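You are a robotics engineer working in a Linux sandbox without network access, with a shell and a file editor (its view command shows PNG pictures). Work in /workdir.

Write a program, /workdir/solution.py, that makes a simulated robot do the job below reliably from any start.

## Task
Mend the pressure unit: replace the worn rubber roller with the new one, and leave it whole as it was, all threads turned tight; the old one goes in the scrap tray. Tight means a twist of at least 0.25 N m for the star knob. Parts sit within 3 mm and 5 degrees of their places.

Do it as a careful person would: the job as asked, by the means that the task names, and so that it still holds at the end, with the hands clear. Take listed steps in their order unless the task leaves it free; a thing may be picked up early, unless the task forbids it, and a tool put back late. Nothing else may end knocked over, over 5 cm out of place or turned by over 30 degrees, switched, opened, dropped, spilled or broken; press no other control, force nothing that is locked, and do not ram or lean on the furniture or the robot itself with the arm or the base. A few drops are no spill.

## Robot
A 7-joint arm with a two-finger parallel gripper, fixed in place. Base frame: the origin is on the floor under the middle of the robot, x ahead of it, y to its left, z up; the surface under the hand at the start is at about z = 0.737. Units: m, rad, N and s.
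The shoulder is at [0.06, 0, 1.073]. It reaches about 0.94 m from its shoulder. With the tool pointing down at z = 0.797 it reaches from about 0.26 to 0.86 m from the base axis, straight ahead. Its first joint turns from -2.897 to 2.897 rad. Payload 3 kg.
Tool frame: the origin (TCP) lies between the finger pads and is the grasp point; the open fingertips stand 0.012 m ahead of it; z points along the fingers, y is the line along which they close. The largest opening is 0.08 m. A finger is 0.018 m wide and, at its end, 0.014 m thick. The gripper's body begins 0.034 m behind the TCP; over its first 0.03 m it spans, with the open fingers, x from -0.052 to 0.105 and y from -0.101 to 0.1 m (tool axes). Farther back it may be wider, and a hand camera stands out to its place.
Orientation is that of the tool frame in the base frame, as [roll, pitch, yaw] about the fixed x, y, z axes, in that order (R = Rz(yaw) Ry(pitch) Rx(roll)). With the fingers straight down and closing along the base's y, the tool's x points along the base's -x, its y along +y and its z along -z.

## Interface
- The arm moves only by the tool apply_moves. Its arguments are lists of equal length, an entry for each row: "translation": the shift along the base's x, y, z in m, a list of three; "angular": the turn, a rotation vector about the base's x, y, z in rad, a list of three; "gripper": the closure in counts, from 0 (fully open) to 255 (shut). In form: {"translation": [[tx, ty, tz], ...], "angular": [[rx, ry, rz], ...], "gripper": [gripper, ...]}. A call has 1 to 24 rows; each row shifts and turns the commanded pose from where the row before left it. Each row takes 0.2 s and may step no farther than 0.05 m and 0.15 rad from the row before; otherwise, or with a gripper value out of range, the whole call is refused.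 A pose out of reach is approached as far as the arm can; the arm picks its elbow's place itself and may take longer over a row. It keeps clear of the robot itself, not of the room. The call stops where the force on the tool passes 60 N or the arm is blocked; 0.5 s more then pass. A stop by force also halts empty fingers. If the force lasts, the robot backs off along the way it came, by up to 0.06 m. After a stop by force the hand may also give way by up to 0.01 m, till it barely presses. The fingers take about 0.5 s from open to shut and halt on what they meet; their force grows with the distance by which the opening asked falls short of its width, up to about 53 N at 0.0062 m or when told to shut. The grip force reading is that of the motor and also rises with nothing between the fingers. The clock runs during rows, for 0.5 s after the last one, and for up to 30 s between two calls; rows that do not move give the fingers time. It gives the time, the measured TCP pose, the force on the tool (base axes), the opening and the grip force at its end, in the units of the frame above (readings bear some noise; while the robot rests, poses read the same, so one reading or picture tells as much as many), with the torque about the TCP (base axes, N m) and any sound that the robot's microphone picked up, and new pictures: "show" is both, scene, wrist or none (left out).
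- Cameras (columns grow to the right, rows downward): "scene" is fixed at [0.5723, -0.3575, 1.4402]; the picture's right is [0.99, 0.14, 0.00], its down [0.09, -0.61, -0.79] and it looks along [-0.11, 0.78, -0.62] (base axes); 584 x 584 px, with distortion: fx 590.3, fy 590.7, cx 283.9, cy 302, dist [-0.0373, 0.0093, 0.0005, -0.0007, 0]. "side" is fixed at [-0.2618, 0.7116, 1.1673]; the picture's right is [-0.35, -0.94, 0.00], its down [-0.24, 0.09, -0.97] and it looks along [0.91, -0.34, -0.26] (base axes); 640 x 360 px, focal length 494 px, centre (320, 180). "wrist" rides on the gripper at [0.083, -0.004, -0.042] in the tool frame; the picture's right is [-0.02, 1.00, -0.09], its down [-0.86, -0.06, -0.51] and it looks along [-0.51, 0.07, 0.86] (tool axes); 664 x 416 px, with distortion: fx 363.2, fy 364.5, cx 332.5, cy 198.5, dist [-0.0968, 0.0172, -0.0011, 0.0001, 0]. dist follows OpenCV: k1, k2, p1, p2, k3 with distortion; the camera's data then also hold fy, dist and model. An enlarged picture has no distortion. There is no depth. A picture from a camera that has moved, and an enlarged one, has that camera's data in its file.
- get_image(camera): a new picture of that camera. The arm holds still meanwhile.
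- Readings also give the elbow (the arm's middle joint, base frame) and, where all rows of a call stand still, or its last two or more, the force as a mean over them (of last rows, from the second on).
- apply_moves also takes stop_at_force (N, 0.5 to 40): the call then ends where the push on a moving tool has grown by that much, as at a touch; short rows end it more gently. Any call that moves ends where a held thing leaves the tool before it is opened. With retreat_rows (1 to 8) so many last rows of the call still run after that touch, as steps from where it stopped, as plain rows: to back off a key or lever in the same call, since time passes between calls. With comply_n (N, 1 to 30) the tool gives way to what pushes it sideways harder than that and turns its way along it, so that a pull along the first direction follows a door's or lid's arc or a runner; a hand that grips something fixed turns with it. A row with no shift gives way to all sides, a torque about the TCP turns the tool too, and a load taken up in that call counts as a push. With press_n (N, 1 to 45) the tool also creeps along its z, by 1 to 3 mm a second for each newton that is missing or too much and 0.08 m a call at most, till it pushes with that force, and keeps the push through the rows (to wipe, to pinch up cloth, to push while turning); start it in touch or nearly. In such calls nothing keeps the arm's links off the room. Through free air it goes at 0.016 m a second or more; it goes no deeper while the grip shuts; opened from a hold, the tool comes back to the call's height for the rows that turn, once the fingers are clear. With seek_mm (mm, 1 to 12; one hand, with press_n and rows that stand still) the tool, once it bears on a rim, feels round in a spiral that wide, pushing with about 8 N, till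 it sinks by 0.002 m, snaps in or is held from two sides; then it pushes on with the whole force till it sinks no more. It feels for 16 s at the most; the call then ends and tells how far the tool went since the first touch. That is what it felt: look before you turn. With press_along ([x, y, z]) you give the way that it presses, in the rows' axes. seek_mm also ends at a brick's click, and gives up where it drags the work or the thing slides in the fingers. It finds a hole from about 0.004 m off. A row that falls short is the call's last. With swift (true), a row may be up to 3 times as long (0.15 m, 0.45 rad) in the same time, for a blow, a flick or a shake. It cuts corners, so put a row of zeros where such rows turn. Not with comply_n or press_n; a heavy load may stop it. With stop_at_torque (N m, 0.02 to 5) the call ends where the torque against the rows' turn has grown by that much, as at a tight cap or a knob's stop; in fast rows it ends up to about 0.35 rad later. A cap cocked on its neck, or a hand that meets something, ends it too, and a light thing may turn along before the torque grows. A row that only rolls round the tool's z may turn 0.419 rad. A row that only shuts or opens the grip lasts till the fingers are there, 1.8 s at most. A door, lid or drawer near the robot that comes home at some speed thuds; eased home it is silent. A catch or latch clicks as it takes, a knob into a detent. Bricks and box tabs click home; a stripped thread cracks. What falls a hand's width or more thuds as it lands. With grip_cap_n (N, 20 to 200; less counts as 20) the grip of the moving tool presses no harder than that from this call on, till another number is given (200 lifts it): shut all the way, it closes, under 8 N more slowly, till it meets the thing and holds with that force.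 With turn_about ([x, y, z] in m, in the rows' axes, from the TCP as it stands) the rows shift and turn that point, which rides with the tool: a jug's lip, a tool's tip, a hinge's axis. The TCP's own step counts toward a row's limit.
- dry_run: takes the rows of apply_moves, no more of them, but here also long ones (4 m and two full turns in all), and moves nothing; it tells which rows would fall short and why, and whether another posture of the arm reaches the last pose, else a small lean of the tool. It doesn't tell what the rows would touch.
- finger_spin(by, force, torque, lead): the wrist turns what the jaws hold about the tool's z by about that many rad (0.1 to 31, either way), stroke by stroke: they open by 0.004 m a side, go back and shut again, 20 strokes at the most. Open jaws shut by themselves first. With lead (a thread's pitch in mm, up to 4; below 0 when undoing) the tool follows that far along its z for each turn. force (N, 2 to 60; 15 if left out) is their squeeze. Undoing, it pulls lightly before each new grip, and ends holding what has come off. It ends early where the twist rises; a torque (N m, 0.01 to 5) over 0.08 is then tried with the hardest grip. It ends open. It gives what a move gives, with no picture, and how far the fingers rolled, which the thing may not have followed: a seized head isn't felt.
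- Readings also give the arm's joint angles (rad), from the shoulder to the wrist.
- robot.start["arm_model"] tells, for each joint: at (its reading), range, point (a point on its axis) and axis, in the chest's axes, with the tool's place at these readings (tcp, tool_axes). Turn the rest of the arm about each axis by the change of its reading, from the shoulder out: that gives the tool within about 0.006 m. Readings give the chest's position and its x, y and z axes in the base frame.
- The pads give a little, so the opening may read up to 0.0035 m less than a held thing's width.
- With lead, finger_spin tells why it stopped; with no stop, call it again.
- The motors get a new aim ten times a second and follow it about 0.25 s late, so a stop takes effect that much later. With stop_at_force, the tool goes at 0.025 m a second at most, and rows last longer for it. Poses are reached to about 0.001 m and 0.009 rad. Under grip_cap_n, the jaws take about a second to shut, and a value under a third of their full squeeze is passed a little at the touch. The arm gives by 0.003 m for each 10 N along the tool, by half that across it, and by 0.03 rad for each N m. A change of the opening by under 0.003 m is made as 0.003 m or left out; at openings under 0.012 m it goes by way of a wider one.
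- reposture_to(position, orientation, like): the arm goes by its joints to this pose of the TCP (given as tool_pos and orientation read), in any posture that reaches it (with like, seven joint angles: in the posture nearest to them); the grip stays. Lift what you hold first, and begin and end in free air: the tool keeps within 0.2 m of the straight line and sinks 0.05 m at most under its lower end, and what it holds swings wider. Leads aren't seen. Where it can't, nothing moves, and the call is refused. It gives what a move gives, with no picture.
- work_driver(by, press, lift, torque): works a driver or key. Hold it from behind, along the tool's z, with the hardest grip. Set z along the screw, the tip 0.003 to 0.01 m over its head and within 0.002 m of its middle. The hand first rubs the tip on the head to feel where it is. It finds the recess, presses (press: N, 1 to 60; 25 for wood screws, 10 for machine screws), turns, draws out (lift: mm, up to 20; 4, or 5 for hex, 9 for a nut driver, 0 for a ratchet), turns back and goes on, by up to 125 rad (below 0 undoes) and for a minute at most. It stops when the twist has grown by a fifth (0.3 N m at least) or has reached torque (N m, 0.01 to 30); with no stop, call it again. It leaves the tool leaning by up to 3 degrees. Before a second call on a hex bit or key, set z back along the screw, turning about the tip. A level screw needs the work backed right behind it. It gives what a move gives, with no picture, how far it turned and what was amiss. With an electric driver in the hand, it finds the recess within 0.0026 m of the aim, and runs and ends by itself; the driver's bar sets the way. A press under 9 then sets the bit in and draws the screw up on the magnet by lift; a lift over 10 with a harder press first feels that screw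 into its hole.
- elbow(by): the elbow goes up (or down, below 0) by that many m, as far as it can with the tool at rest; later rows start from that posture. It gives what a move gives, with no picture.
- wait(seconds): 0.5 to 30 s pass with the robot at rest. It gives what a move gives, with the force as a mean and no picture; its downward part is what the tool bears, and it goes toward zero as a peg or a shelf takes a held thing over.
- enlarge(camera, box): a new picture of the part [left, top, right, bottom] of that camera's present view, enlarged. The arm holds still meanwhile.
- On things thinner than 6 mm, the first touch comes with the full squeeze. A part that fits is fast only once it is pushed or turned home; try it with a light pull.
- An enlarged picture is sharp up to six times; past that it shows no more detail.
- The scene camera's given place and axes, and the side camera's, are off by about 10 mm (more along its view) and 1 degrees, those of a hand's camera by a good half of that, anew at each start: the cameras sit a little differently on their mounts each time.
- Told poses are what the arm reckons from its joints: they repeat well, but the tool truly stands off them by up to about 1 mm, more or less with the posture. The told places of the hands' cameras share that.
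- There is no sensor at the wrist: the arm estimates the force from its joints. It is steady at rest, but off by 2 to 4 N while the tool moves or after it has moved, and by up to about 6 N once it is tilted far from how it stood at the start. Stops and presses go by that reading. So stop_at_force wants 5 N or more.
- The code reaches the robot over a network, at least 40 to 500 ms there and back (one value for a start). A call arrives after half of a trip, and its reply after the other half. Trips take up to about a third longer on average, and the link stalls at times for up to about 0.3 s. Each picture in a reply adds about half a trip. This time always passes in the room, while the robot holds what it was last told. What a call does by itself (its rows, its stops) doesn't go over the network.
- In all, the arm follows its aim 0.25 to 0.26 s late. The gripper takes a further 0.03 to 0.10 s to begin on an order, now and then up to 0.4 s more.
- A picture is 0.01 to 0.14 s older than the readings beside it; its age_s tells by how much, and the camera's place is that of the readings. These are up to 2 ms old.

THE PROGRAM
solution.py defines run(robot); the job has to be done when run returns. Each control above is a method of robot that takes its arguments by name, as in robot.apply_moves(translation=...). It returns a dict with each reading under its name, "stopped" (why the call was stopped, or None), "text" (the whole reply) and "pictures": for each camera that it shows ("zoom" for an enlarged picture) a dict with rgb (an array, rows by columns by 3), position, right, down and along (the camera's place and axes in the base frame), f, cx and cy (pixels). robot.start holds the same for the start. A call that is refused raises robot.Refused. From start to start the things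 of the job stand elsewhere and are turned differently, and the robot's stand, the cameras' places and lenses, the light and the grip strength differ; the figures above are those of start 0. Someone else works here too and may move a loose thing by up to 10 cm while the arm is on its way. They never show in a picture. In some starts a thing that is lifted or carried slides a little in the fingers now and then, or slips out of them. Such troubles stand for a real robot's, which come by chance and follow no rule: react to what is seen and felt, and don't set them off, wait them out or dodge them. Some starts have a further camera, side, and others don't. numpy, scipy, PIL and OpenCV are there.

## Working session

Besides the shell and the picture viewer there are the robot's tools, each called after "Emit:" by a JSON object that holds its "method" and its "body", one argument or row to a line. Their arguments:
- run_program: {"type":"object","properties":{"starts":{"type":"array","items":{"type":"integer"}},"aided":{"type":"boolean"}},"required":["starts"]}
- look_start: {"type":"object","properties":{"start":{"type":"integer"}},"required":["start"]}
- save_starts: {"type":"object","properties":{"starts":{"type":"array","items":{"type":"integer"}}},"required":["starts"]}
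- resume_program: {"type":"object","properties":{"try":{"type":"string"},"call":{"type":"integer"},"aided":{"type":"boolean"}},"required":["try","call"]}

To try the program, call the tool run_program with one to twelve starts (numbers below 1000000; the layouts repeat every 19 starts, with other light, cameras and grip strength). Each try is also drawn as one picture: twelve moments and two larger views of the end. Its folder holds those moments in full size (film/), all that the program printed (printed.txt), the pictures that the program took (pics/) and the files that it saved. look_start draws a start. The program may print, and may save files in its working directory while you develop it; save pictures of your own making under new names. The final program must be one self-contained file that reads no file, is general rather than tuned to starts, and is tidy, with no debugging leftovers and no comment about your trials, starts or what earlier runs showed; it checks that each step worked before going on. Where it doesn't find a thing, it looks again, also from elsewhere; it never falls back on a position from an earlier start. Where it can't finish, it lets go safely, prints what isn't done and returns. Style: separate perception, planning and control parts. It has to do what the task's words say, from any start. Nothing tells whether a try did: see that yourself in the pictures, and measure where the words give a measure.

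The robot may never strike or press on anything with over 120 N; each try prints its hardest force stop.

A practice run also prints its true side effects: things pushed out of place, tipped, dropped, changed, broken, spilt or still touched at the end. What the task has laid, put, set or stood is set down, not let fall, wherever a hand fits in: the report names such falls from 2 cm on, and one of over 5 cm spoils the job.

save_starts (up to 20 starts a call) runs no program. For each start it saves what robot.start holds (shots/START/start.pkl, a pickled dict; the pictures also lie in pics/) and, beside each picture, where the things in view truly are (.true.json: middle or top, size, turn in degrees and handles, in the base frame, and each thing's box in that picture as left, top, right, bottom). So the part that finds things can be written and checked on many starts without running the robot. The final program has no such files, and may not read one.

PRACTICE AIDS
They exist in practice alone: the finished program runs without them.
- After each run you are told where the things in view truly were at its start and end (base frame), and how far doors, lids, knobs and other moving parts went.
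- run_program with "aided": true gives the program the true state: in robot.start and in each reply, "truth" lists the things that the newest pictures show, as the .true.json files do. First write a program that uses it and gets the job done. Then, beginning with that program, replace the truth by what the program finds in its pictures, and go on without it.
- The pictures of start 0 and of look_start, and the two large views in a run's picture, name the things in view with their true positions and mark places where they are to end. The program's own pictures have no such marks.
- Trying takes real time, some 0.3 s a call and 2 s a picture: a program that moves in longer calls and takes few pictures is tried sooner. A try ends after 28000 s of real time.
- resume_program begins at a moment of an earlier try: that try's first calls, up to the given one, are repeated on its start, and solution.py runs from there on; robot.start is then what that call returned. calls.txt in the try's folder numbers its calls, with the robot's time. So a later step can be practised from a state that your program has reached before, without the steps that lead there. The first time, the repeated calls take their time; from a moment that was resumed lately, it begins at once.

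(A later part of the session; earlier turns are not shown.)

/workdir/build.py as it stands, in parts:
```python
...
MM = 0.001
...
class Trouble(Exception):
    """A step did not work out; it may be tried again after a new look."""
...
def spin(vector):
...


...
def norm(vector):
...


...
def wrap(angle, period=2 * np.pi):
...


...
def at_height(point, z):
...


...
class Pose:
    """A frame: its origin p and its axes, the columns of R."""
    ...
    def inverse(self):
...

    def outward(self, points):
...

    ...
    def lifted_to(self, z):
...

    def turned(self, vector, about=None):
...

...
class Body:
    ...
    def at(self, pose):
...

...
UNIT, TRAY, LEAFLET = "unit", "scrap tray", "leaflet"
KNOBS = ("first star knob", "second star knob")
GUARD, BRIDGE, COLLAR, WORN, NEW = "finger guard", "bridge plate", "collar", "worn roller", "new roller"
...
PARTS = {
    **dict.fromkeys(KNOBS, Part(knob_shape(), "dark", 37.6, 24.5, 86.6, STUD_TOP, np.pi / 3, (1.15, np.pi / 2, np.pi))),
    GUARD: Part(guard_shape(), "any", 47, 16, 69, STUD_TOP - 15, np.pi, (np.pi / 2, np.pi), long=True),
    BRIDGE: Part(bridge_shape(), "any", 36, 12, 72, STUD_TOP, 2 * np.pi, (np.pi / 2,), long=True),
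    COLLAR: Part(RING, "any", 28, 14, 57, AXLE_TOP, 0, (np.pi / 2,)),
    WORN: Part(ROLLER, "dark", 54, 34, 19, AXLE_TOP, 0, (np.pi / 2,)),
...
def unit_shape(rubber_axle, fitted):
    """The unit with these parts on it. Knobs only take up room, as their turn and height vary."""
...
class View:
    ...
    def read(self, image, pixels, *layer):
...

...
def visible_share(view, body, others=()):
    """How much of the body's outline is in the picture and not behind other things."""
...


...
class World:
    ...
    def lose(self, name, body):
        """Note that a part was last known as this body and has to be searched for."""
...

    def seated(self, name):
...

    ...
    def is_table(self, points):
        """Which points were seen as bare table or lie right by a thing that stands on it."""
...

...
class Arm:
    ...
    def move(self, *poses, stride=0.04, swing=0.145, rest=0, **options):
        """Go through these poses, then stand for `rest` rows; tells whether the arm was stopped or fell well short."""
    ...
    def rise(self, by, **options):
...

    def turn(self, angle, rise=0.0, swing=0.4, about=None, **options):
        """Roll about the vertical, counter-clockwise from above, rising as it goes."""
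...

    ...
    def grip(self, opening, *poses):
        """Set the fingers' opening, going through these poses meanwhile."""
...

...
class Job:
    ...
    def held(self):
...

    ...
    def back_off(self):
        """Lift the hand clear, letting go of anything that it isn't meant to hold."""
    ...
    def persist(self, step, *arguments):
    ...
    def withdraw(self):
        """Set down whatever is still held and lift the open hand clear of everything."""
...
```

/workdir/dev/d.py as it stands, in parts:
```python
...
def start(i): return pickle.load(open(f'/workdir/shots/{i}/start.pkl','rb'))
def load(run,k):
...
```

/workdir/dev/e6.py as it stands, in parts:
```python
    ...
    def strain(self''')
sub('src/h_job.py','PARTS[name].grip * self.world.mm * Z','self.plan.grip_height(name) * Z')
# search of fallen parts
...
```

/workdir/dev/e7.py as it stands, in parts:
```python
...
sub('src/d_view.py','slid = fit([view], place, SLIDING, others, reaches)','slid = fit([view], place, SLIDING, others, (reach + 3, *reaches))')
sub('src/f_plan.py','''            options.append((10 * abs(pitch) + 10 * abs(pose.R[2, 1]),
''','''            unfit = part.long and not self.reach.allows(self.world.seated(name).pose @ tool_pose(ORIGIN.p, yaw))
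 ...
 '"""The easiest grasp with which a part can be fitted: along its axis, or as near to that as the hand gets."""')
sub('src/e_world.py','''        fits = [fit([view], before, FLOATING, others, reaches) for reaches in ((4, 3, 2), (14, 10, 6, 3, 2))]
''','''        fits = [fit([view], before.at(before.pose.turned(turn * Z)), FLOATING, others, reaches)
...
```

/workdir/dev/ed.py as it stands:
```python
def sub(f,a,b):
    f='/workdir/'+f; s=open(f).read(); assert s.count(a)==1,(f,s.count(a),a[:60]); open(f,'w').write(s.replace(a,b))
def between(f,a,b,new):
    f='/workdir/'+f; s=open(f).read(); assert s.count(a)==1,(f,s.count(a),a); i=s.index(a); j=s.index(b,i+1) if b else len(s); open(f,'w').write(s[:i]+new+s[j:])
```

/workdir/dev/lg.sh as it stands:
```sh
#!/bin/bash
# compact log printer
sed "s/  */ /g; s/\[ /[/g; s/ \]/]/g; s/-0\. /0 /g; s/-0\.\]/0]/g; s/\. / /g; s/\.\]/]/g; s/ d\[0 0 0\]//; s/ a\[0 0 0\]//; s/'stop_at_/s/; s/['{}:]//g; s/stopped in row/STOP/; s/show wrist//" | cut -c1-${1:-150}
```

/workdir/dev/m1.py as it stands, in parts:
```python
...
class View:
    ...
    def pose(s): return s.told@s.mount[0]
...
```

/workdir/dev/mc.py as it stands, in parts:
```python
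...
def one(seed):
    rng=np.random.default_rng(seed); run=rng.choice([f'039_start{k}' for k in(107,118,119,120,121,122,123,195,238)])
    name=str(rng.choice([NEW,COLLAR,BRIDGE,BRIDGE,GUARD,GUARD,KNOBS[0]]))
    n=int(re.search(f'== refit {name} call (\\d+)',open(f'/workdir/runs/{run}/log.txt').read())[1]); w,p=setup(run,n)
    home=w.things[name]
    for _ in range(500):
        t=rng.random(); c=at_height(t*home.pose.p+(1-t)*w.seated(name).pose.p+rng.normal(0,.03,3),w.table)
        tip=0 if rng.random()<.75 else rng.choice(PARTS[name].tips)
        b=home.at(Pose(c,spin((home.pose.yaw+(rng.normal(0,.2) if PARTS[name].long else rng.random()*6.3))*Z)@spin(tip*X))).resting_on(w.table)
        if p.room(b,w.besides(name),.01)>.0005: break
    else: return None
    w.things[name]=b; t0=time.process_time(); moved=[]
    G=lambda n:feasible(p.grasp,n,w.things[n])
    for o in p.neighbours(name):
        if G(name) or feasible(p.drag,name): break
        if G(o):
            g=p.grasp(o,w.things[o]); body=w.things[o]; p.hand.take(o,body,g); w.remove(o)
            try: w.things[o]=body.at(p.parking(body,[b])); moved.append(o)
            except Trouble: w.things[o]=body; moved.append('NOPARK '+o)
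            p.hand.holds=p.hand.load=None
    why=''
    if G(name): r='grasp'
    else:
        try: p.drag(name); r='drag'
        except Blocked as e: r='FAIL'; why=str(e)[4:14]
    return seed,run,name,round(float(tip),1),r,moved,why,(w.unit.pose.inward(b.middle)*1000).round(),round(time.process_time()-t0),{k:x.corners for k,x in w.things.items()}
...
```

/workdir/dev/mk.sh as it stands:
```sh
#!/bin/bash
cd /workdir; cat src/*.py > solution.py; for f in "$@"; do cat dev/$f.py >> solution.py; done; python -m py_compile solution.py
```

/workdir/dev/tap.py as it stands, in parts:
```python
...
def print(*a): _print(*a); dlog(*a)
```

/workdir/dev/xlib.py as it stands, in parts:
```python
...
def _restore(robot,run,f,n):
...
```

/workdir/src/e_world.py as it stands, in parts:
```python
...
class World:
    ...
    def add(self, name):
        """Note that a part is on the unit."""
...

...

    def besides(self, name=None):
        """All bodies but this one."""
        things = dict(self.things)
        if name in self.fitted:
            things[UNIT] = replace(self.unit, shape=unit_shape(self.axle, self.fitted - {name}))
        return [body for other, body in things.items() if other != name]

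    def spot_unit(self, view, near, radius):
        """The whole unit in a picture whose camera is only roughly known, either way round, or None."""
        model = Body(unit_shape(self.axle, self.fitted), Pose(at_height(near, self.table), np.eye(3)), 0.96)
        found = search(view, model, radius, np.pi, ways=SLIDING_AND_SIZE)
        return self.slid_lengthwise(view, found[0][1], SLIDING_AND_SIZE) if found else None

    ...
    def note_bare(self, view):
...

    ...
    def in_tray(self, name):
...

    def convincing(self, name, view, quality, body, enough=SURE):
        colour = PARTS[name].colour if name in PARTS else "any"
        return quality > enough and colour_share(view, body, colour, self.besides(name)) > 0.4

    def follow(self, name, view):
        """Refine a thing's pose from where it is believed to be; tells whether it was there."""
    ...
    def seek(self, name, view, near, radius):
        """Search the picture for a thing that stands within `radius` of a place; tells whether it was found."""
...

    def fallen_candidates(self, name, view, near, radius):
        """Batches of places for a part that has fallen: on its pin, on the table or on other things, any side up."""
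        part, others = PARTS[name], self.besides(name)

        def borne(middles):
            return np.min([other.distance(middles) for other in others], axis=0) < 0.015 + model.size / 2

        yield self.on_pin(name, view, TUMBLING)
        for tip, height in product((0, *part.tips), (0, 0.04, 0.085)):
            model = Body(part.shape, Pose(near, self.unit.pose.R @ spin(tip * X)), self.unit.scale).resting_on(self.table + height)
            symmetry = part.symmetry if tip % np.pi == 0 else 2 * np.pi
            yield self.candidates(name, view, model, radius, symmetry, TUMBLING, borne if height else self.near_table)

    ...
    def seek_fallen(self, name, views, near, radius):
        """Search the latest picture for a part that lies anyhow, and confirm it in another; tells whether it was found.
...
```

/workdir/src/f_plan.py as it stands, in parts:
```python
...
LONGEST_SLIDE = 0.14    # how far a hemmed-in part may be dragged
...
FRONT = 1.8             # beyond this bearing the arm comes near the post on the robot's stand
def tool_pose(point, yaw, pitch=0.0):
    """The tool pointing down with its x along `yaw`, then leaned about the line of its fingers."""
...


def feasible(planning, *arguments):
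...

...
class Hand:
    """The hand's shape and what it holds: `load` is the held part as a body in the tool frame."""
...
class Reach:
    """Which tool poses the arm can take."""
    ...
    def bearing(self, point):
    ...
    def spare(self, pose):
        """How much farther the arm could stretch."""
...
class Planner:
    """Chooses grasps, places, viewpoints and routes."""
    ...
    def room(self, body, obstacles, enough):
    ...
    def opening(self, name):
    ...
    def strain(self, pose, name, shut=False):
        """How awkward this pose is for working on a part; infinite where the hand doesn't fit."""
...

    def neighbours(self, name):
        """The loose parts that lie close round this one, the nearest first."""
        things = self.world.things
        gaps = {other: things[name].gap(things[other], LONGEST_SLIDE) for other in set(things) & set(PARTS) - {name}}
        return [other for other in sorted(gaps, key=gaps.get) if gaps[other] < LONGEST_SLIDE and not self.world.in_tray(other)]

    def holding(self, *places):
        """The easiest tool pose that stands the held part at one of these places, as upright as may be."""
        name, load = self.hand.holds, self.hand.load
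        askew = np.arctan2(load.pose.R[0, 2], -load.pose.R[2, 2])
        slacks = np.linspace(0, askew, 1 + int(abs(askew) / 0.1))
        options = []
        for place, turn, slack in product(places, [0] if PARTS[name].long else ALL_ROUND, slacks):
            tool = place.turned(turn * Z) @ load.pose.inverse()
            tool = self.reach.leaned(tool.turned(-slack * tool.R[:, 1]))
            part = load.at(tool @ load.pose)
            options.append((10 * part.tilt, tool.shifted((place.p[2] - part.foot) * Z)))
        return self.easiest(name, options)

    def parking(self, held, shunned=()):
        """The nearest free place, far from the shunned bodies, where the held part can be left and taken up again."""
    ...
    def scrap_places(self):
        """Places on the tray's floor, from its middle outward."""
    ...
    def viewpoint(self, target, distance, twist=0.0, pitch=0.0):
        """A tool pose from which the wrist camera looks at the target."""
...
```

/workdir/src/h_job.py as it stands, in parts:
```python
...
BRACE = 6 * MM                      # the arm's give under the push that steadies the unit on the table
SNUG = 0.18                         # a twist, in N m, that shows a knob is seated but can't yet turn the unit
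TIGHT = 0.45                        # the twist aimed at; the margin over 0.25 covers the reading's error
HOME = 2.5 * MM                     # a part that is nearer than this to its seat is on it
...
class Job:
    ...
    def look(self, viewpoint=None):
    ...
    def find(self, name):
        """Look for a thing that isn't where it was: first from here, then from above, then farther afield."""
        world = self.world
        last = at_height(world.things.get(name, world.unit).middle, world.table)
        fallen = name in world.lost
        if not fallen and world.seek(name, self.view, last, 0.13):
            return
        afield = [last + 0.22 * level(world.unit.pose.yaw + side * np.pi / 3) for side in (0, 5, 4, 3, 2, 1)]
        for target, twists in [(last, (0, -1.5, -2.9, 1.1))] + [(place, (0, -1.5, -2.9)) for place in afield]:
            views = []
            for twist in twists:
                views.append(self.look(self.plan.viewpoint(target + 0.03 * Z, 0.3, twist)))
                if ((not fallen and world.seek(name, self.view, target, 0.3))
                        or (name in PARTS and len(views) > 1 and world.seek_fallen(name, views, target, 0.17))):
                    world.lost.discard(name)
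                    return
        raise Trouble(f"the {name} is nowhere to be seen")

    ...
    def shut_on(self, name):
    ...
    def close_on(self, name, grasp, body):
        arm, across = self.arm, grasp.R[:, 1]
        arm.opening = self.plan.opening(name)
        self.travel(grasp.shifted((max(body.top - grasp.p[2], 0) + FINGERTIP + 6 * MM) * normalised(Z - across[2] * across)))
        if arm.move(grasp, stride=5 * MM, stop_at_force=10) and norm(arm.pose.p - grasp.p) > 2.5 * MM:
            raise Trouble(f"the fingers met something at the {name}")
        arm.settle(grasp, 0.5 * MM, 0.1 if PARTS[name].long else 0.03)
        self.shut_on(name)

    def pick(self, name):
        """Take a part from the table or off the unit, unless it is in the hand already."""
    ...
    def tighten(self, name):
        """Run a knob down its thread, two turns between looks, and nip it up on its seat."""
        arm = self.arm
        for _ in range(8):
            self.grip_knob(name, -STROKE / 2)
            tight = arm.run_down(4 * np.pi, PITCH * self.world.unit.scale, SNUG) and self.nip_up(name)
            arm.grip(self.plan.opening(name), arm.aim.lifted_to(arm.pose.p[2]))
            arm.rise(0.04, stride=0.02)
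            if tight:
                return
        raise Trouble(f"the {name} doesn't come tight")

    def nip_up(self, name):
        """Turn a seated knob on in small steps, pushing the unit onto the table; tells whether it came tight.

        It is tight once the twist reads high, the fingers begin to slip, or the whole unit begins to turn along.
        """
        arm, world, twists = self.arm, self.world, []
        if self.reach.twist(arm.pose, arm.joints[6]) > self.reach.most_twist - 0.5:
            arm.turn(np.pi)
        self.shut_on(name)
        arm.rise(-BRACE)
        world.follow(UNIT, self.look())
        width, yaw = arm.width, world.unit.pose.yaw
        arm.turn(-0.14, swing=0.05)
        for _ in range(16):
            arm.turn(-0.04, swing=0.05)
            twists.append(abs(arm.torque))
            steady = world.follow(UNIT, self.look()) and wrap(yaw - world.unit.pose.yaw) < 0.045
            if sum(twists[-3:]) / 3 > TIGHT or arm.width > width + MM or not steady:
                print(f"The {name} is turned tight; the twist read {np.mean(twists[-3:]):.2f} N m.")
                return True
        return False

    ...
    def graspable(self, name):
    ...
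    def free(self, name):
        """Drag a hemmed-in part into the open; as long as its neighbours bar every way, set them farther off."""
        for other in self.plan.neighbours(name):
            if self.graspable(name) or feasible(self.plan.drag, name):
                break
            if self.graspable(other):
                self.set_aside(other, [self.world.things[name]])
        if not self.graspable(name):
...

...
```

```bash
cd /workdir/dev && python - <<'E'
from ed import *
J,W,P='src/h_job.py','src/e_world.py','src/f_plan.py'
sub(J,"TIGHT = 0.45                        #","TIGHT = 0.5                         #")
sub(J,'''            arm.grip(self.plan.opening(name), arm.aim.lifted_to(arm.pose.p[2]))
''','''            arm.move(arm.pose)
            arm.grip(self.plan.opening(name))
''')
sub(J,'''        self.shut_on(name)
        arm.rise(-BRACE)
        world.follow''','''        self.shut_on(name)
        arm.rise(-2 * BRACE, stride=4 * MM)
        world.follow''')
sub(J,"arm.turn(-0.14, swing=0.05)","arm.turn(-0.18, swing=0.05)")
sub(J,"twists.append(abs(arm.torque))","twists.append(arm.torque)")
sub(J,'''                views.append(self.look(self.plan.viewpoint(target + 0.03 * Z, 0.3, twist)))
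''','''                views.append(self.look(self.plan.viewpoint(target + 0.03 * Z, 0.3, twist)))
                world.review(self.view, but=name)
''')
sub(J,'''        """Drag a hemmed-in part into the open; as long as its neighbours bar every way, set them farther off."""
        for other in self.plan.neighbours(name):
            if self.graspable(name) or feasible(self.plan.drag, name):
''','''        """Get at a hemmed-in part: set aside the neighbours that crowd it or bar its way, and drag it into the open."""
        for gap, other in self.plan.neighbours(name):
            if self.graspable(name) or (gap > 0.02 and feasible(self.plan.drag, name)):
''')
between(P,'    def neighbours(','    def holding(','''    def neighbours(self, name):
        """The loose parts that lie close round this one, as (gap, name), the nearest first."""
        world = self.world
        gaps = [(world.things[name].gap(body, LONGEST_SLIDE), other) for other, body in world.things.items()
                if other in PARTS and other != name and not world.in_tray(other)]
        return sorted(entry for entry in gaps if entry[0] < LONGEST_SLIDE)

''')
between(W,'    def besides(','    def spot_unit(self','''    def besides(self, *names):
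        """All bodies but these."""
        things = dict(self.things)
        if self.fitted & set(names):
            things[UNIT] = replace(self.unit, shape=unit_shape(self.axle, self.fitted - set(names)))
        return [body for name, body in things.items() if name not in names]

    def around(self, name):
        """The other bodies whose places are known."""
        return self.besides(name, *self.lost)

''')
s=open('/workdir/'+W).read(); print(s.count('self.besides(name)')); open('/workdir/'+W,'w').write(s.replace('self.besides(name)','self.around(name)'))
sub(W,'''    def fallen_candidates(''','''    def review(self, view, but):
        """Bring the other parts in full view up to date, as they too may have been moved or knocked aside."""
        for name in sorted(set(self.things) & set(PARTS) - self.lost - {but}):
            body = self.things[name]
            if visible_share(view, body, self.around(name)) > 0.9:
                if not (self.follow(name, view) or self.seek(name, view, body.middle, 0.13)):
                    self.lost.add(name)

    def fallen_candidates(''')
E
grep -n "besides(" ../src/*.py | grep -v "def " | cut -c1-140 | head -30
python - <<'E'
from d import *
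V=[load('042_start401',k) for k in (21,22,23,24)]; w=V[0].world; w.lost={COLLAR}
for k in (0,6,7):
    v=load('042_start401',k); v.pose=v.told@Pose(*V[0].st['mount']); w.note_bare(v)
for i,v in enumerate(V):
    t=time.time(); w.review(v,COLLAR); print(w.lost,w.things[KNOBS[0]].pose.p*1000,round(time.time()-t,1))
    if i and w.seek_fallen(COLLAR,V[:i+1],at_height(w.things[COLLAR].middle,w.table),.17): print('found',w.things[COLLAR].middle*1000,w.things[COLLAR].tilt); break
p=Planner(w,Hand(v.tool.inverse()@v.pose),Reach(start(0)))
print(feasible(p.grasp,COLLAR,w.things[COLLAR]),p.neighbours(COLLAR),feasible(p.grasp,KNOBS[0],w.things[KNOBS[0]]))
E
```

```text
7
../src/e_world.py:137:        return self.besides(name, *self.lost)
../src/e_world.py:167:        ring = np.array(ring)[view.sees(np.array(ring), self.besides())]
../src/e_world.py:172:        known = [body.distance(points) < 0.05 for body in self.besides(LEAFLET)]
../src/f_plan.py:127:        rooms = np.array([self.room(body, self.world.besides(name), 0.012) for body in (palm, fingers)])
../src/f_plan.py:161:        body, others = self.world.things[name], self.world.besides(name)
../src/f_plan.py:211:                        and self.room(parked, self.world.besides(), 0.045) >= 0.045
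../src/f_plan.py:226:        obstacles = self.world.besides()
../src/h_job.py:143:            view = self.look(self.plan.close_viewpoint(working_pose(), self.jaws, target, self.world.besides(name), self
{'collar'} [ 81.96 646.52 734.33] 0.8
{'collar'} [ 84.01 646.43 734.33] 0.2
found [113.15 647.54 747.52] 1.5538057918669257
False [(-0.00076171530183592, 'first star knob'), (0.059341159988770424, 'finger guard'), (0.08828061457655759, 'bridge plate')] True
```

```bash
cd /workdir && sed -n 260,268p runs/042_start401/log.txt | dev/lg.sh 150; grep "^==" runs/042_start318/log.txt | sed -n 4,6p; sed -n 196,206p runs/041_start318/calls.txt; cat runs/041_start318/pics/205_wrist.json | cut -c1-60
```

```text
 #202 t410 n2 g255 -> p[232.9 670.3 803.3] y-154.2 F[-0.7 -0.1 0.9] T0.12 w25.2 q0.97 e-3
 #203 t412 n6 d[0 0 29.5] g255 sforce 10 -> p[232.9 670.5 832.4] y-154.2 F[-2 0.6 -1.1] T-0.02 w25.2 q0.96 e-3
 #204 t415 n16 d[-206.3 -39.7 -39.4] a[0.6 -0.3 89.7] g255 -> p[108.7 646.7 839.2] y-100.3 F[0.2 0.3 0] T-0.04 w0.0 q0.33 STOP 10 the held thing left 
Trying again, as the collar slipped out of the fingers.
 #205 t417 n7 d[0 0 35] g255 sforce 20 -> p[108.6 646.7 874] y-100.3 F[0 0.1 -2.4] T0.05 w0.0 q0.31 e-6
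 #206 t418 n2 g0 -> p[108.6 646.6 873.9] y-100.3 F[0 0.1 -2.5] T0.06 w80.1 q0.31 e-6
 #207 t420 n6 d[13.4 -76.3 99.2] a[0.3 0.1 6] g0 -> p[122 570 973.1] y-94.3 F[-1 0.3 -0.4] T0.06 w80.1 q0.06 e-3
 #208 t421 n1 g0  -> p[122.2 570.5 973.2] y-94.3 F[-1.3 1.1 0.2] T0.06 w80.1 q0.07 e-3
 v21 
== set_aside finger guard call 149 t 318
== set_aside bridge plate call 167 t 344
== set_aside collar call 180 t 369
196 394.5 s apply_moves
197 395.5 s apply_moves
198 396.5 s apply_moves
199 397.3 s apply_moves
200 398.3 s apply_moves
201 399.7 s apply_moves
202 400.5 s apply_moves
203 402.5 s apply_moves
204 403.3 s apply_moves
205 405.5 s apply_moves
206 406.3 s apply_moves
{"position": [0.1015, 0.4901, 1.0188], "right": [-0.9858, 0.
```

```bash
cd /workdir && cat > dev/x4.py <<'E'
def _run(robot):
    if abs(robot.start['tool_pos'][0]-0.1087)<0.001 and abs(robot.start['tool_pos'][1]-0.6467)<0.001:
        j=_restore(robot,'042_start401','v021.pkl',204); j.world.lost={COLLAR}; todo=[COLLAR]
    else:
        j=_restore(robot,'042_start318','state167.pkl',203); w=j.world; b=w.seated(BRIDGE); w.lose(BRIDGE,b.at(Pose(j.arm.pose.p-0.014*Z,b.pose.R))); todo=[BRIDGE,COLLAR]
    j.arm.opening=0; j.back_off()
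    for n in todo: j.persist(j.set_aside,n)
    j.persist(j.scrap,WORN)
    for n in (NEW,COLLAR,BRIDGE,GUARD,*KNOBS): j.persist(j.refit,n)
    j.withdraw()
E
dev/mk.sh tap xlib x4
```

```text
(no output)
```

Emit:
{"method": "resume_program", "body": {
  "try": "042_start401",
  "call": 204
}}

```text
start 401: the program ran to its end; ended at 1250 s after 351 calls; force stops 0; side effects: none; picture: runs/047_start401/film.png
truly, at the start (base frame, m): new roller middle [0.481, 0.605, 0.752], turned -62.0 degrees; steel roller middle [0.289, 0.681, 0.776], turned 11.0 degrees; steel roller middle [0.334, 0.69, 0.776], turned 11.0 degrees; bridge plate middle [0.282, 0.68, 0.808], turned 11.0 degrees; finger guard middle [0.282, 0.68, 0.808], turned 11.0 degrees; star knob middle [0.19, 0.663, 0.83], turned 11.0 degrees; star knob middle [0.373, 0.697, 0.832], turned -136.0 degrees; worn rubber roller middle [0.233, 0.671, 0.77], turned 11.0 degrees; scrap top [0.633, 0.616, 0.737], turned -3.0 degrees; roller base middle [0.282, 0.68, 0.781], turned 11.0 degrees
truly, at the end (base frame, m): new roller middle [0.234, 0.674, 0.77], turned -91.0 degrees; steel roller middle [0.29, 0.685, 0.776], turned 11.0 degrees; steel roller middle [0.335, 0.694, 0.776], turned 12.0 degrees; bridge plate middle [0.282, 0.684, 0.808], turned 12.0 degrees; finger guard middle [0.282, 0.684, 0.808], turned 12.0 degrees; star knob middle [0.191, 0.665, 0.83], turned 89.0 degrees; star knob middle [0.374, 0.702, 0.83], turned -166.0 degrees; worn rubber roller middle [0.613, 0.623, 0.755], turned 119.0 degrees; scrap top [0.633, 0.615, 0.737], turned -3.0 degrees; roller base middle [0.282, 0.683, 0.781], turned 11.0 degrees; roller leaflet middle [0.375,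 1.026, 0.866], turned -8.0 degrees; scrap tray middle [0.633, 0.615, 0.748], turned -3.0 degrees
Trying again, as the hand has no room at the collar.
Trying again, as the fingers missed the collar.
The collar isn't seen where it was; looking for it.
The first star knob is turned tight; the twist read 0.56 N m.
The second star knob is turned tight; the twist read 0.55 N m.
cpu 60 calls 555 pics 73
```

Emit:
{"method": "resume_program", "body": {
  "try": "041_start318",
  "call": 203
}}

```text
start 318: the program ran to its end; ended at 1347 s after 416 calls; force stops 0; side effects: none; picture: runs/048_start318/film.png
truly, at the start (base frame, m): new roller middle [0.272, 0.6, 0.753], turned -86.0 degrees; brass collar middle [0.06, 0.696, 0.796], turned 14.0 degrees; steel roller middle [0.115, 0.709, 0.778], turned 14.0 degrees; steel roller middle [0.159, 0.72, 0.778], turned 14.0 degrees; bridge plate middle [0.108, 0.708, 0.809], turned 14.0 degrees; finger guard middle [0.108, 0.708, 0.809], turned 14.0 degrees; star knob middle [0.018, 0.686, 0.831], turned 14.0 degrees; star knob middle [0.198, 0.73, 0.834], turned -41.0 degrees; worn rubber roller middle [0.06, 0.696, 0.771], turned 14.0 degrees; scrap top [0.413, 0.7, 0.74], turned -163.0 degrees; roller base middle [0.108, 0.708, 0.783], turned 14.0 degrees
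truly, at the end (base frame, m): new roller middle [0.06, 0.696, 0.771], turned -146.0 degrees; brass collar middle [0.06, 0.695, 0.796], turned 15.0 degrees; steel roller middle [0.115, 0.71, 0.778], turned 15.0 degrees; steel roller middle [0.159, 0.721, 0.778], turned 15.0 degrees; bridge plate middle [0.108, 0.709, 0.809], turned 15.0 degrees; finger guard middle [0.107, 0.709, 0.809], turned 15.0 degrees; star knob middle [0.018, 0.685, 0.831], turned 76.0 degrees; star knob middle [0.197, 0.732, 0.831], turned -32.0 degrees; worn rubber roller middle [0.414, 0.702, 0.758], turned 72.0 degrees; scrap top [0.413, 0.7, 0.74], turned -163.0 degrees; roller leaflet middle [0.19, 0.925, 0.868], turned -12.0 degrees; roller base middle [0.107, 0.708, 0.783], turned 15.0 degrees; scrap tray middle [0.413, 0.7, 0.751], turned -163.0 degrees
Trying again, as the hand has no room at the bridge plate.
Trying again, as there is no free place for the finger guard.
Trying again, as the hand has no room at the bridge plate.
The first star knob is turned tight; the twist read 0.60 N m.
The second star knob is turned tight; the twist read 0.78 N m.
cpu 65 calls 619 pics 88
```

```bash
cd /workdir/dev && python - <<'E'
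from ed import *
P='src/f_plan.py'
between(P,'    def parking(','    def scrap_places(','''    def parking(self, held, shunned=()):
        """The nearest free place, far from the shunned bodies, where the held part can be left and taken up again."""
        world, reach, name = self.world, self.reach, self.hand.holds
        unit = world.unit.pose
        spots = unit.outward([(x, y, 0) for x in np.arange(-0.5, 0.5, 0.02) for y in np.arange(-0.3, 0.3, 0.02)])
        yaw = unit.yaw + np.pi * round(wrap(held.pose.yaw - unit.yaw) / np.pi)
        options = sorted((held.at(Pose(spot, spin(yaw * Z))) for spot in spots[world.is_table(spots)]),
                         key=lambda parked: (-self.room(parked, shunned, LONGEST_SLIDE),
                                             abs(reach.bearing(parked.pose.p)) > FRONT, norm(parked.pose.p - held.pose.p)))
        for margin in (0.08, 0.05, 0.03):
            half = np.ptp(held.shape.corners, axis=0) / 2 + margin
            patch = [(x, y, 0) for x in np.linspace(-half[0], half[0], 25) for y in np.linspace(-half[1], half[1], 15)]
            for parked in options:
                tools = [parked.pose.turned(turn * Z) @ self.hand.load.pose.inverse()
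                         for turn in ([0] if PARTS[name].long else np.arange(8) * np.pi / 4)]
                if (reach.spare(tool_pose(parked.pose.p, 0)) > 0.02
                        and self.room(parked, world.besides(), 0.045) >= 0.045
                        and world.is_table(parked.pose.outward(patch)).all()
                        and min(self.strain(tool_pose(tool.p, tool.yaw), name) for tool in tools) < 0.07):
                    return parked.pose
        raise Trouble(f"there is no free place for the {name}")

''')
E
sed -i 's/for o in p.neighbours(name):/for gap,o in p.neighbours(name):/; s/if G(name) or feasible(p.drag,name): break/if G(name) or (gap>.02 and feasible(p.drag,name)): break/; s/tip=0 if rng.random()<.75 else/tip=0 if rng.random()<.6 or PARTS[name].long else/' mc.py; python mc.py 500 2; cd ..; dev/mk.sh tap
```

```text
('bridge plate', False, 'drag', 0) 7
('bridge plate', False, 'drag', 1) 7
('bridge plate', False, 'grasp', 0) 116
('collar', False, 'FAIL', 2) 2
('collar', False, 'drag', 1) 1
('collar', False, 'grasp', 0) 35
('collar', True, 'grasp', 0) 25
('collar', True, 'grasp', 1) 1
('finger guard', False, 'FAIL', 2) 1
('finger guard', False, 'drag', 0) 18
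('finger guard', False, 'drag', 1) 5
('finger guard', False, 'grasp', 0) 136
('finger guard', False, 'grasp', 1) 2
('first star knob', False, 'grasp', 0) 48
('first star knob', True, 'drag', 0) 4
('first star knob', True, 'grasp', 0) 30
('new roller', False, 'grasp', 0) 36
('new roller', True, 'drag', 0) 1
('new roller', True, 'grasp', 0) 25
36 039_start120 collar 0.0 FAIL ['second star knob', 'NOPARK bridge plate'] hand has n [127. -25.   7.] 3
352 039_start119 collar 0.0 FAIL ['first star knob', 'bridge plate'] hand has n [-129.    9.    7.] 1
495 039_start107 finger guard 0.0 FAIL ['second star knob', 'first star knob'] hand has n [17. 88.  9.] 0
3
```

Emit:
{"method": "run_program", "body": {
  "starts": [411,412,413,414,415,416,417,418,419,420,421,422]
}}

```text
start 411: the program ran to its end; ended at 1116 s after 484 calls; force stops 0; side effects: none; picture: runs/049_start411/film.png
truly, at the start (base frame, m): new roller middle [0.357, 0.59, 0.751], turned 162.0 degrees; brass collar middle [0.103, 0.69, 0.794], turned 6.0 degrees; steel roller middle [0.16, 0.696, 0.776], turned 6.0 degrees; steel roller middle [0.205, 0.701, 0.776], turned 6.0 degrees; bridge plate middle [0.152, 0.696, 0.808], turned 6.0 degrees; finger guard middle [0.152, 0.696, 0.808], turned 6.0 degrees; star knob middle [0.059, 0.686, 0.831], turned 125.0 degrees; star knob middle [0.245, 0.706, 0.83], turned 6.0 degrees; worn rubber roller middle [0.103, 0.69, 0.769], turned 6.0 degrees; scrap top [0.481, 0.695, 0.737], turned 3.0 degrees
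truly, at the end (base frame, m): new roller middle [0.104, 0.693, 0.769], turned 116.0 degrees; brass collar middle [0.104, 0.693, 0.794], turned 5.0 degrees; steel roller middle [0.161, 0.698, 0.776], turned 5.0 degrees; steel roller middle [0.206, 0.703, 0.776], turned 5.0 degrees; bridge plate middle [0.153, 0.698, 0.807], turned 5.0 degrees; finger guard middle [0.154, 0.697, 0.807], turned 5.0 degrees; star knob middle [0.06, 0.689, 0.83], turned -57.0 degrees; star knob middle [0.246, 0.706, 0.83], turned 90.0 degrees; worn rubber roller middle [0.485, 0.688, 0.755], turned 63.0 degrees; scrap top [0.481, 0.695, 0.737], turned 3.0 degrees; scrap tray middle [0.481, 0.695, 0.748], turned 3.0 degrees; roller base middle [0.153, 0.698, 0.781], turned 5.0 degrees
The first star knob is turned tight; the twist read 0.61 N m.
The second star knob is turned tight; the twist read 0.51 N m.
The unit is mended.
cpu 75 calls 484 pics 67

start 412: the program ran to its end; ended at 1206 s after 534 calls; force stops 0; side effects: none; picture: runs/049_start412/film.png
truly, at the start (base frame, m): new roller middle [0.602, 0.316, 0.757], turned -103.0 degrees; brass collar middle [0.443, 0.559, 0.8], turned -58.0 degrees; steel roller middle [0.473, 0.511, 0.782], turned -58.0 degrees; steel roller middle [0.498, 0.472, 0.782], turned -58.0 degrees; bridge plate middle [0.469, 0.517, 0.813], turned -58.0 degrees; finger guard middle [0.469, 0.517, 0.813], turned -58.0 degrees; star knob middle [0.42, 0.596, 0.837], turned -145.0 degrees; star knob middle [0.519, 0.438, 0.836], turned 47.0 degrees; worn rubber roller middle [0.443, 0.559, 0.775], turned -58.0 degrees; scrap top [0.735, 0.255, 0.743], turned -58.0 degrees
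truly, at the end (base frame, m): new roller middle [0.444, 0.56, 0.775], turned -163.0 degrees; steel roller middle [0.474, 0.511, 0.782], turned -59.0 degrees; steel roller middle [0.498, 0.472, 0.782], turned -59.0 degrees; bridge plate middle [0.47, 0.518, 0.813], turned -59.0 degrees; finger guard middle [0.47, 0.518, 0.813], turned -59.0 degrees; star knob middle [0.422, 0.598, 0.836], turned -179.0 degrees; star knob middle [0.518, 0.438, 0.836], turned -89.0 degrees; worn rubber roller middle [0.749, 0.261, 0.761], turned 18.0 degrees; scrap top [0.736, 0.255, 0.743], turned -58.0 degrees; scrap tray middle [0.736, 0.255, 0.755], turned -58.0 degrees; roller base middle [0.47, 0.518, 0.787], turned -59.0 degrees
The first star knob is turned tight; the twist read 0.58 N m.
The second star knob is turned tight; the twist read 0.59 N m.
The unit is mended.
cpu 76 calls 534 pics 79

start 413: the program ran to its end; ended at 1259 s after 517 calls; force stops 0; side effects: none; picture: runs/049_start413/film.png
truly, at the start (base frame, m): new roller middle [0.272, 0.6, 0.753], turned -86.0 degrees; steel roller middle [0.115, 0.709, 0.778], turned 14.0 degrees; steel roller middle [0.159, 0.72, 0.778], turned 14.0 degrees; bridge plate middle [0.108, 0.708, 0.809], turned 14.0 degrees; finger guard middle [0.108, 0.708, 0.809], turned 14.0 degrees; star knob middle [0.018, 0.686, 0.831], turned 14.0 degrees; star knob middle [0.198, 0.73, 0.834], turned -41.0 degrees; worn rubber roller middle [0.06, 0.696, 0.771], turned 14.0 degrees; scrap top [0.413, 0.7, 0.74], turned -163.0 degrees
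truly, at the end (base frame, m): new roller middle [0.06, 0.697, 0.771], turned -146.0 degrees; steel roller middle [0.116, 0.711, 0.778], turned 14.0 degrees; steel roller middle [0.16, 0.721, 0.778], turned 14.0 degrees; bridge plate middle [0.109, 0.709, 0.809], turned 14.0 degrees; finger guard middle [0.108, 0.708, 0.809], turned 14.0 degrees; star knob middle [0.018, 0.687, 0.831], turned 34.0 degrees; star knob middle [0.198, 0.731, 0.831], turned -16.0 degrees; worn rubber roller middle [0.415, 0.702, 0.758], turned 77.0 degrees; scrap top [0.413, 0.7, 0.74], turned -163.0 degrees; scrap tray middle [0.413, 0.7, 0.751], turned -163.0 degrees; roller leaflet middle [0.19, 0.925, 0.868], turned -12.0 degrees; roller base middle [0.108, 0.709, 0.783], turned 14.0 degrees
The new roller isn't seen where it was; looking for it.
The first star knob is turned tight; the twist read 0.52 N m.
The second star knob is turned tight; the twist read 0.54 N m.
The unit is mended.
cpu 78 calls 516 pics 78

start 414: the program ran to its end; ended at 1102 s after 496 calls; force stops 0; side effects: none; picture: runs/049_start414/film.png
truly, at the start (base frame, m): new roller middle [0.732, 0.25, 0.756], turned -48.0 degrees; steel roller middle [0.557, 0.362, 0.782], turned -36.0 degrees; steel roller middle [0.595, 0.334, 0.782], turned -36.0 degrees; bridge plate middle [0.55, 0.367, 0.815], turned -36.0 degrees; finger guard middle [0.55, 0.367, 0.815], turned -36.0 degrees; star knob middle [0.472, 0.425, 0.838], turned -36.0 degrees; star knob middle [0.629, 0.309, 0.839], turned 102.0 degrees; worn rubber roller middle [0.509, 0.398, 0.775], turned -36.0 degrees; scrap top [0.807, 0.093, 0.742], turned -50.0 degrees; roller base middle [0.55, 0.367, 0.787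], turned -36.0 degrees
truly, at the end (base frame, m): new roller middle [0.508, 0.399, 0.775], turned -79.0 degrees; steel roller middle [0.556, 0.363, 0.782], turned -37.0 degrees; steel roller middle [0.595, 0.335, 0.782], turned -37.0 degrees; bridge plate middle [0.55, 0.368, 0.815], turned -37.0 degrees; finger guard middle [0.55, 0.368, 0.815], turned -37.0 degrees; star knob middle [0.472, 0.426, 0.838], turned 8.0 degrees; star knob middle [0.628, 0.31, 0.838], turned 162.0 degrees; worn rubber roller middle [0.799, 0.084, 0.761], turned -5.0 degrees; scrap top [0.807, 0.093, 0.742], turned -50.0 degrees; scrap tray middle [0.807, 0.093, 0.753], turned -50.0 degrees; roller leaflet middle [0.851, 0.487, 0.87], turned -50.0 degrees; roller base middle [0.55, 0.368, 0.787], turned -37.0 degrees
The first star knob is turned tight; the twist read 0.74 N m.
The second star knob is turned tight; the twist read 0.79 N m.
The unit is mended.
cpu 71 calls 496 pics 63

start 415: the program ran to its end; ended at 1153 s after 456 calls; force stops 0; side effects: none; picture: runs/049_start415/film.png
truly, at the start (base frame, m): new roller middle [0.399, 0.7, 0.769], turned -122.0 degrees; steel roller middle [0.196, 0.619, 0.795], turned -5.0 degrees; steel roller middle [0.244, 0.614, 0.795], turned -5.0 degrees; bridge plate middle [0.189, 0.62, 0.828], turned -5.0 degrees; finger guard middle [0.188, 0.62, 0.828], turned -5.0 degrees; star knob middle [0.091, 0.629, 0.851], turned -5.0 degrees; star knob middle [0.286, 0.61, 0.852], turned -139.0 degrees; worn rubber roller middle [0.137, 0.625, 0.788], turned -5.0 degrees; scrap top [0.518, 0.599, 0.754], turned 11.0 degrees
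truly, at the end (base frame, m): new roller middle [0.138, 0.627, 0.788], turned 178.0 degrees; steel roller middle [0.197, 0.621, 0.795], turned -6.0 degrees; steel roller middle [0.245, 0.616, 0.795], turned -6.0 degrees; bridge plate middle [0.189, 0.622, 0.828], turned -6.0 degrees; finger guard middle [0.19, 0.621, 0.828], turned -6.0 degrees; star knob middle [0.092, 0.632, 0.851], turned -145.0 degrees; star knob middle [0.286, 0.611, 0.851], turned 157.0 degrees; worn rubber roller middle [0.52, 0.601, 0.773], turned 41.0 degrees; scrap top [0.519, 0.599, 0.754], turned 11.0 degrees; scrap tray middle [0.519, 0.599, 0.765], turned 11.0 degrees; roller base middle [0.189, 0.622, 0.8], turned -6.0 degrees
Trying again, as the bridge plate slipped out of the fingers.
The first star knob is turned tight; the twist read 0.74 N m.
The second star knob is turned tight; the twist read 0.60 N m.
The unit is mended.
cpu 74 calls 455 pics 59

start 416: the program ran to its end; ended at 1337 s after 470 calls; force stops 0; side effects: none; picture: runs/049_start416/film.png
truly, at the start (base frame, m): new roller middle [0.318, 0.647, 0.764], turned 25.0 degrees; steel roller middle [0.087, 0.679, 0.79], turned 6.0 degrees; steel roller middle [0.133, 0.684, 0.79], turned 6.0 degrees; bridge plate middle [0.08, 0.678, 0.821], turned 6.0 degrees; finger guard middle [0.08, 0.678, 0.821], turned 6.0 degrees; star knob middle [-0.014, 0.668, 0.846], turned 69.0 degrees; star knob middle [0.174, 0.688, 0.844], turned 6.0 degrees; worn rubber roller middle [0.03, 0.672, 0.783], turned 6.0 degrees; scrap top [0.443, 0.699, 0.75], turned -11.0 degrees
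truly, at the end (base frame, m): new roller middle [0.031, 0.673, 0.783], turned -5.0 degrees; steel roller middle [0.089, 0.68, 0.79], turned 7.0 degrees; steel roller middle [0.134, 0.686, 0.79], turned 7.0 degrees; bridge plate middle [0.081, 0.679, 0.821], turned 7.0 degrees; finger guard middle [0.081, 0.68, 0.821], turned 7.0 degrees; star knob middle [-0.013, 0.668, 0.844], turned 64.0 degrees; star knob middle [0.175, 0.69, 0.844], turned 2.0 degrees; worn rubber roller middle [0.443, 0.692, 0.768], turned 44.0 degrees; scrap top [0.443, 0.699, 0.75], turned -11.0 degrees; scrap tray middle [0.443, 0.699, 0.762], turned -11.0 degrees; roller base middle [0.081, 0.679, 0.794], turned 7.0 degrees
The first star knob is turned tight; the twist read 0.51 N m.
The second star knob is turned tight; the twist read 0.57 N m.
The unit is mended.
cpu 78 calls 470 pics 63

start 417: the program ran to its end; ended at 1152 s after 475 calls; force stops 0; side effects: none; picture: runs/049_start417/film.png
truly, at the start (base frame, m): new roller middle [0.343, 0.453, 0.755], turned -148.0 degrees; steel roller middle [0.171, 0.524, 0.78], turned 8.0 degrees; steel roller middle [0.216, 0.53, 0.78], turned 8.0 degrees; bridge plate middle [0.164, 0.523, 0.81], turned 8.0 degrees; finger guard middle [0.164, 0.523, 0.81], turned 8.0 degrees; star knob middle [0.073, 0.511, 0.834], turned 71.0 degrees; star knob middle [0.255, 0.535, 0.834], turned 103.0 degrees; worn rubber roller middle [0.116, 0.517, 0.773], turned 8.0 degrees; scrap top [0.518, 0.498, 0.742], turned 7.0 degrees; roller base middle [0.164, 0.523, 0.784], turned 8.0 degrees
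truly, at the end (base frame, m): new roller middle [0.116, 0.516, 0.773], turned 167.0 degrees; steel roller middle [0.172, 0.523, 0.78], turned 8.0 degrees; steel roller middle [0.216, 0.529, 0.78], turned 8.0 degrees; bridge plate middle [0.164, 0.522, 0.81], turned 8.0 degrees; finger guard middle [0.163, 0.523, 0.81], turned 7.0 degrees; star knob middle [0.074, 0.51, 0.832], turned 70.0 degrees; star knob middle [0.255, 0.534, 0.832], turned 66.0 degrees; worn rubber roller middle [0.52, 0.502, 0.76], turned 42.0 degrees; scrap top [0.518, 0.499, 0.742], turned 7.0 degrees; scrap tray middle [0.518, 0.499, 0.754], turned 7.0 degrees; roller base middle [0.164, 0.522, 0.784], turned 8.0 degrees
The first star knob is turned tight; the twist read 0.52 N m.
The second star knob is turned tight; the twist read 0.56 N m.
The unit is mended.
cpu 75 calls 475 pics 68

start 418: the program ran to its end; ended at 1018 s after 436 calls; force stops 0; side effects: none; picture: runs/049_start418/film.png
truly, at the start (base frame, m): new roller middle [0.662, 0.282, 0.755], turned 33.0 degrees; steel roller middle [0.515, 0.443, 0.779], turned -49.0 degrees; steel roller middle [0.544, 0.409, 0.779], turned -49.0 degrees; bridge plate middle [0.51, 0.449, 0.81], turned -49.0 degrees; finger guard middle [0.51, 0.449, 0.81], turned -49.0 degrees; star knob middle [0.45, 0.518, 0.832], turned 87.0 degrees; star knob middle [0.569, 0.38, 0.833], turned -106.0 degrees; worn rubber roller middle [0.478, 0.486, 0.773], turned -49.0 degrees; scrap top [0.758, 0.214, 0.741], turned -55.0 degrees; roller base middle [0.51, 0.449, 0.784], turned -49.0 degrees
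truly, at the end (base frame, m): new roller middle [0.485, 0.492, 0.773], turned -105.0 degrees; steel roller middle [0.519, 0.448, 0.779], turned -52.0 degrees; steel roller middle [0.546, 0.413, 0.779], turned -52.0 degrees; bridge plate middle [0.514, 0.454, 0.81], turned -53.0 degrees; finger guard middle [0.514, 0.453, 0.81], turned -53.0 degrees; star knob middle [0.459, 0.527, 0.832], turned 35.0 degrees; star knob middle [0.57, 0.382, 0.832], turned -35.0 degrees; worn rubber roller middle [0.749, 0.208, 0.759], turned 5.0 degrees; scrap top [0.759, 0.214, 0.741], turned -55.0 degrees; scrap tray middle [0.759, 0.214, 0.751], turned -55.0 degrees; roller base middle [0.514, 0.454, 0.784], turned -53.0 degrees; roller leaflet middle [0.732, 0.641, 0.87], turned -48.0 degrees
The first star knob is turned tight; the twist read 0.76 N m.
The second star knob is turned tight; the twist read 0.64 N m.
The unit is mended.
cpu 65 calls 436 pics 57

start 419: the program ran to its end; ended at 1121 s after 462 calls; force stops 0; side effects: none; picture: runs/049_start419/film.png
truly, at the start (base frame, m): new roller middle [0.297, 0.629, 0.755], turned -35.0 degrees; steel roller middle [0.114, 0.606, 0.78], turned 2.0 degrees; steel roller middle [0.16, 0.607, 0.78], turned 2.0 degrees; bridge plate middle [0.106, 0.606, 0.812], turned 2.0 degrees; finger guard middle [0.106, 0.606, 0.812], turned 2.0 degrees; star knob middle [0.013, 0.602, 0.834], turned 2.0 degrees; star knob middle [0.2, 0.609, 0.836], turned 90.0 degrees; worn rubber roller middle [0.057, 0.604, 0.773], turned 2.0 degrees; scrap top [0.45, 0.608, 0.741], turned 11.0 degrees; roller base middle [0.106, 0.606, 0.785], turned 2.0 degrees
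truly, at the end (base frame, m): new roller middle [0.055, 0.605, 0.773], turned -66.0 degrees; steel roller middle [0.113, 0.607, 0.78], turned 2.0 degrees; steel roller middle [0.159, 0.608, 0.78], turned 2.0 degrees; bridge plate middle [0.105, 0.607, 0.812], turned 2.0 degrees; finger guard middle [0.106, 0.606, 0.812], turned 1.0 degrees; star knob middle [0.011, 0.604, 0.834], turned 143.0 degrees; star knob middle [0.199, 0.609, 0.834], turned 109.0 degrees; worn rubber roller middle [0.448, 0.621, 0.759], turned 56.0 degrees; scrap top [0.45, 0.608, 0.741], turned 11.0 degrees; scrap tray middle [0.45, 0.608, 0.751], turned 11.0 degrees; roller base middle [0.105, 0.607, 0.785], turned 2.0 degrees
The first star knob is turned tight; the twist read 0.50 N m.
The second star knob is turned tight; the twist read 0.58 N m.
The unit is mended.
cpu 74 calls 462 pics 60

start 420: the program ran to its end; ended at 1215 s after 478 calls; force stops 0; side effects: none; picture: runs/049_start420/film.png
truly, at the start (base frame, m): new roller middle [0.481, 0.605, 0.752], turned -62.0 degrees; brass collar middle [0.233, 0.671, 0.795], turned 11.0 degrees; steel roller middle [0.289, 0.682, 0.776], turned 11.0 degrees; steel roller middle [0.334, 0.69, 0.776], turned 11.0 degrees; bridge plate middle [0.282, 0.68, 0.808], turned 11.0 degrees; finger guard middle [0.282, 0.68, 0.808], turned 11.0 degrees; star knob middle [0.19, 0.663, 0.83], turned 11.0 degrees; star knob middle [0.373, 0.697, 0.832], turned -136.0 degrees; worn rubber roller middle [0.233, 0.671, 0.77], turned 11.0 degrees; scrap top [0.633, 0.616, 0.737], turned -3.0 degrees
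truly, at the end (base frame, m): new roller middle [0.234, 0.669, 0.77], turned -93.0 degrees; brass collar middle [0.235, 0.669, 0.795], turned 146.0 degrees; steel roller middle [0.291, 0.679, 0.776], turned 10.0 degrees; steel roller middle [0.336, 0.687, 0.776], turned 10.0 degrees; bridge plate middle [0.283, 0.678, 0.808], turned 10.0 degrees; finger guard middle [0.283, 0.677, 0.808], turned 10.0 degrees; star knob middle [0.192, 0.661, 0.83], turned 103.0 degrees; star knob middle [0.375, 0.694, 0.83], turned -165.0 degrees; worn rubber roller middle [0.611, 0.621, 0.755], turned 118.0 degrees; scrap top [0.633, 0.615, 0.737], turned -2.0 degrees; scrap tray middle [0.633, 0.615, 0.748], turned -2.0 degrees; roller base middle [0.283, 0.678, 0.781], turned 10.0 degrees
The first star knob is turned tight; the twist read 0.72 N m.
The second star knob is turned tight; the twist read 0.63 N m.
The unit is mended.
cpu 67 calls 478 pics 67

start 421: the program ran to its end; ended at 1189 s after 455 calls; force stops 0; side effects: none; picture: runs/049_start421/film.png
truly, at the start (base frame, m): new roller middle [0.459, 0.579, 0.749], turned 67.0 degrees; brass collar middle [0.223, 0.651, 0.794], turned -22.0 degrees; steel roller middle [0.279, 0.629, 0.775], turned -22.0 degrees; steel roller middle [0.323, 0.611, 0.775], turned -22.0 degrees; bridge plate middle [0.271, 0.632, 0.808], turned -22.0 degrees; finger guard middle [0.271, 0.632, 0.808], turned -22.0 degrees; star knob middle [0.181, 0.668, 0.831], turned -22.0 degrees; star knob middle [0.361, 0.596, 0.834], turned 42.0 degrees; worn rubber roller middle [0.223, 0.651, 0.768], turned -22.0 degrees; scrap top [0.618, 0.597, 0.735], turned -7.0 degrees
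truly, at the end (base frame, m): new roller middle [0.223, 0.652, 0.768], turned -38.0 degrees; brass collar middle [0.223, 0.652, 0.794], turned -22.0 degrees; steel roller middle [0.279, 0.63, 0.775], turned -22.0 degrees; steel roller middle [0.323, 0.613, 0.775], turned -22.0 degrees; bridge plate middle [0.271, 0.633, 0.808], turned -22.0 degrees; finger guard middle [0.271, 0.634, 0.808], turned -22.0 degrees; star knob middle [0.181, 0.669, 0.831], turned 109.0 degrees; star knob middle [0.361, 0.597, 0.831], turned 81.0 degrees; worn rubber roller middle [0.62, 0.587, 0.753], turned 38.0 degrees; scrap top [0.618, 0.597, 0.735], turned -7.0 degrees; scrap tray middle [0.618, 0.597, 0.746], turned -7.0 degrees; roller base middle [0.271, 0.633, 0.78], turned -22.0 degrees; roller leaflet middle [0.439, 0.949, 0.863], turned -7.0 degrees
The first star knob is turned tight; the twist read 0.58 N m.
The second star knob is turned tight; the twist read 0.76 N m.
The unit is mended.
cpu 68 calls 455 pics 58

start 422: the program ran to its end; ended at 1282 s after 490 calls; force stops 0; side effects: none; picture: runs/049_start422/film.png
truly, at the start (base frame, m): new roller middle [0.409, 0.559, 0.753], turned -85.0 degrees; steel roller middle [0.185, 0.62, 0.777], turned -7.0 degrees; steel roller middle [0.229, 0.615, 0.777], turned -7.0 degrees; bridge plate middle [0.177, 0.621, 0.808], turned -7.0 degrees; finger guard middle [0.177, 0.621, 0.808], turned -7.0 degrees; star knob middle [0.086, 0.632, 0.832], turned -35.0 degrees; star knob middle [0.268, 0.61, 0.83], turned -7.0 degrees; worn rubber roller middle [0.129, 0.627, 0.771], turned -7.0 degrees; scrap top [0.522, 0.614, 0.739], turned 10.0 degrees
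truly, at the end (base frame, m): new roller middle [0.129, 0.626, 0.771], turned -114.0 degrees; steel roller middle [0.185, 0.619, 0.777], turned -7.0 degrees; steel roller middle [0.229, 0.614, 0.777], turned -7.0 degrees; bridge plate middle [0.177, 0.62, 0.808], turned -7.0 degrees; finger guard middle [0.177, 0.621, 0.808], turned -7.0 degrees; star knob middle [0.086, 0.631, 0.83], turned -16.0 degrees; star knob middle [0.268, 0.61, 0.83], turned 43.0 degrees; worn rubber roller middle [0.524, 0.619, 0.757], turned 61.0 degrees; scrap top [0.523, 0.615, 0.739], turned 10.0 degrees; scrap tray middle [0.523, 0.615, 0.751], turned 10.0 degrees; roller leaflet middle [0.324, 0.799, 0.868], turned 2.0 degrees; roller base middle [0.177, 0.62, 0.782], turned -7.0 degrees
Trying again, as the worn roller slipped out of the fingers.
The first star knob is turned tight; the twist read 0.55 N m.
The second star knob is turned tight; the twist read 0.61 N m.
The unit is mended.
cpu 71 calls 490 pics 62
```

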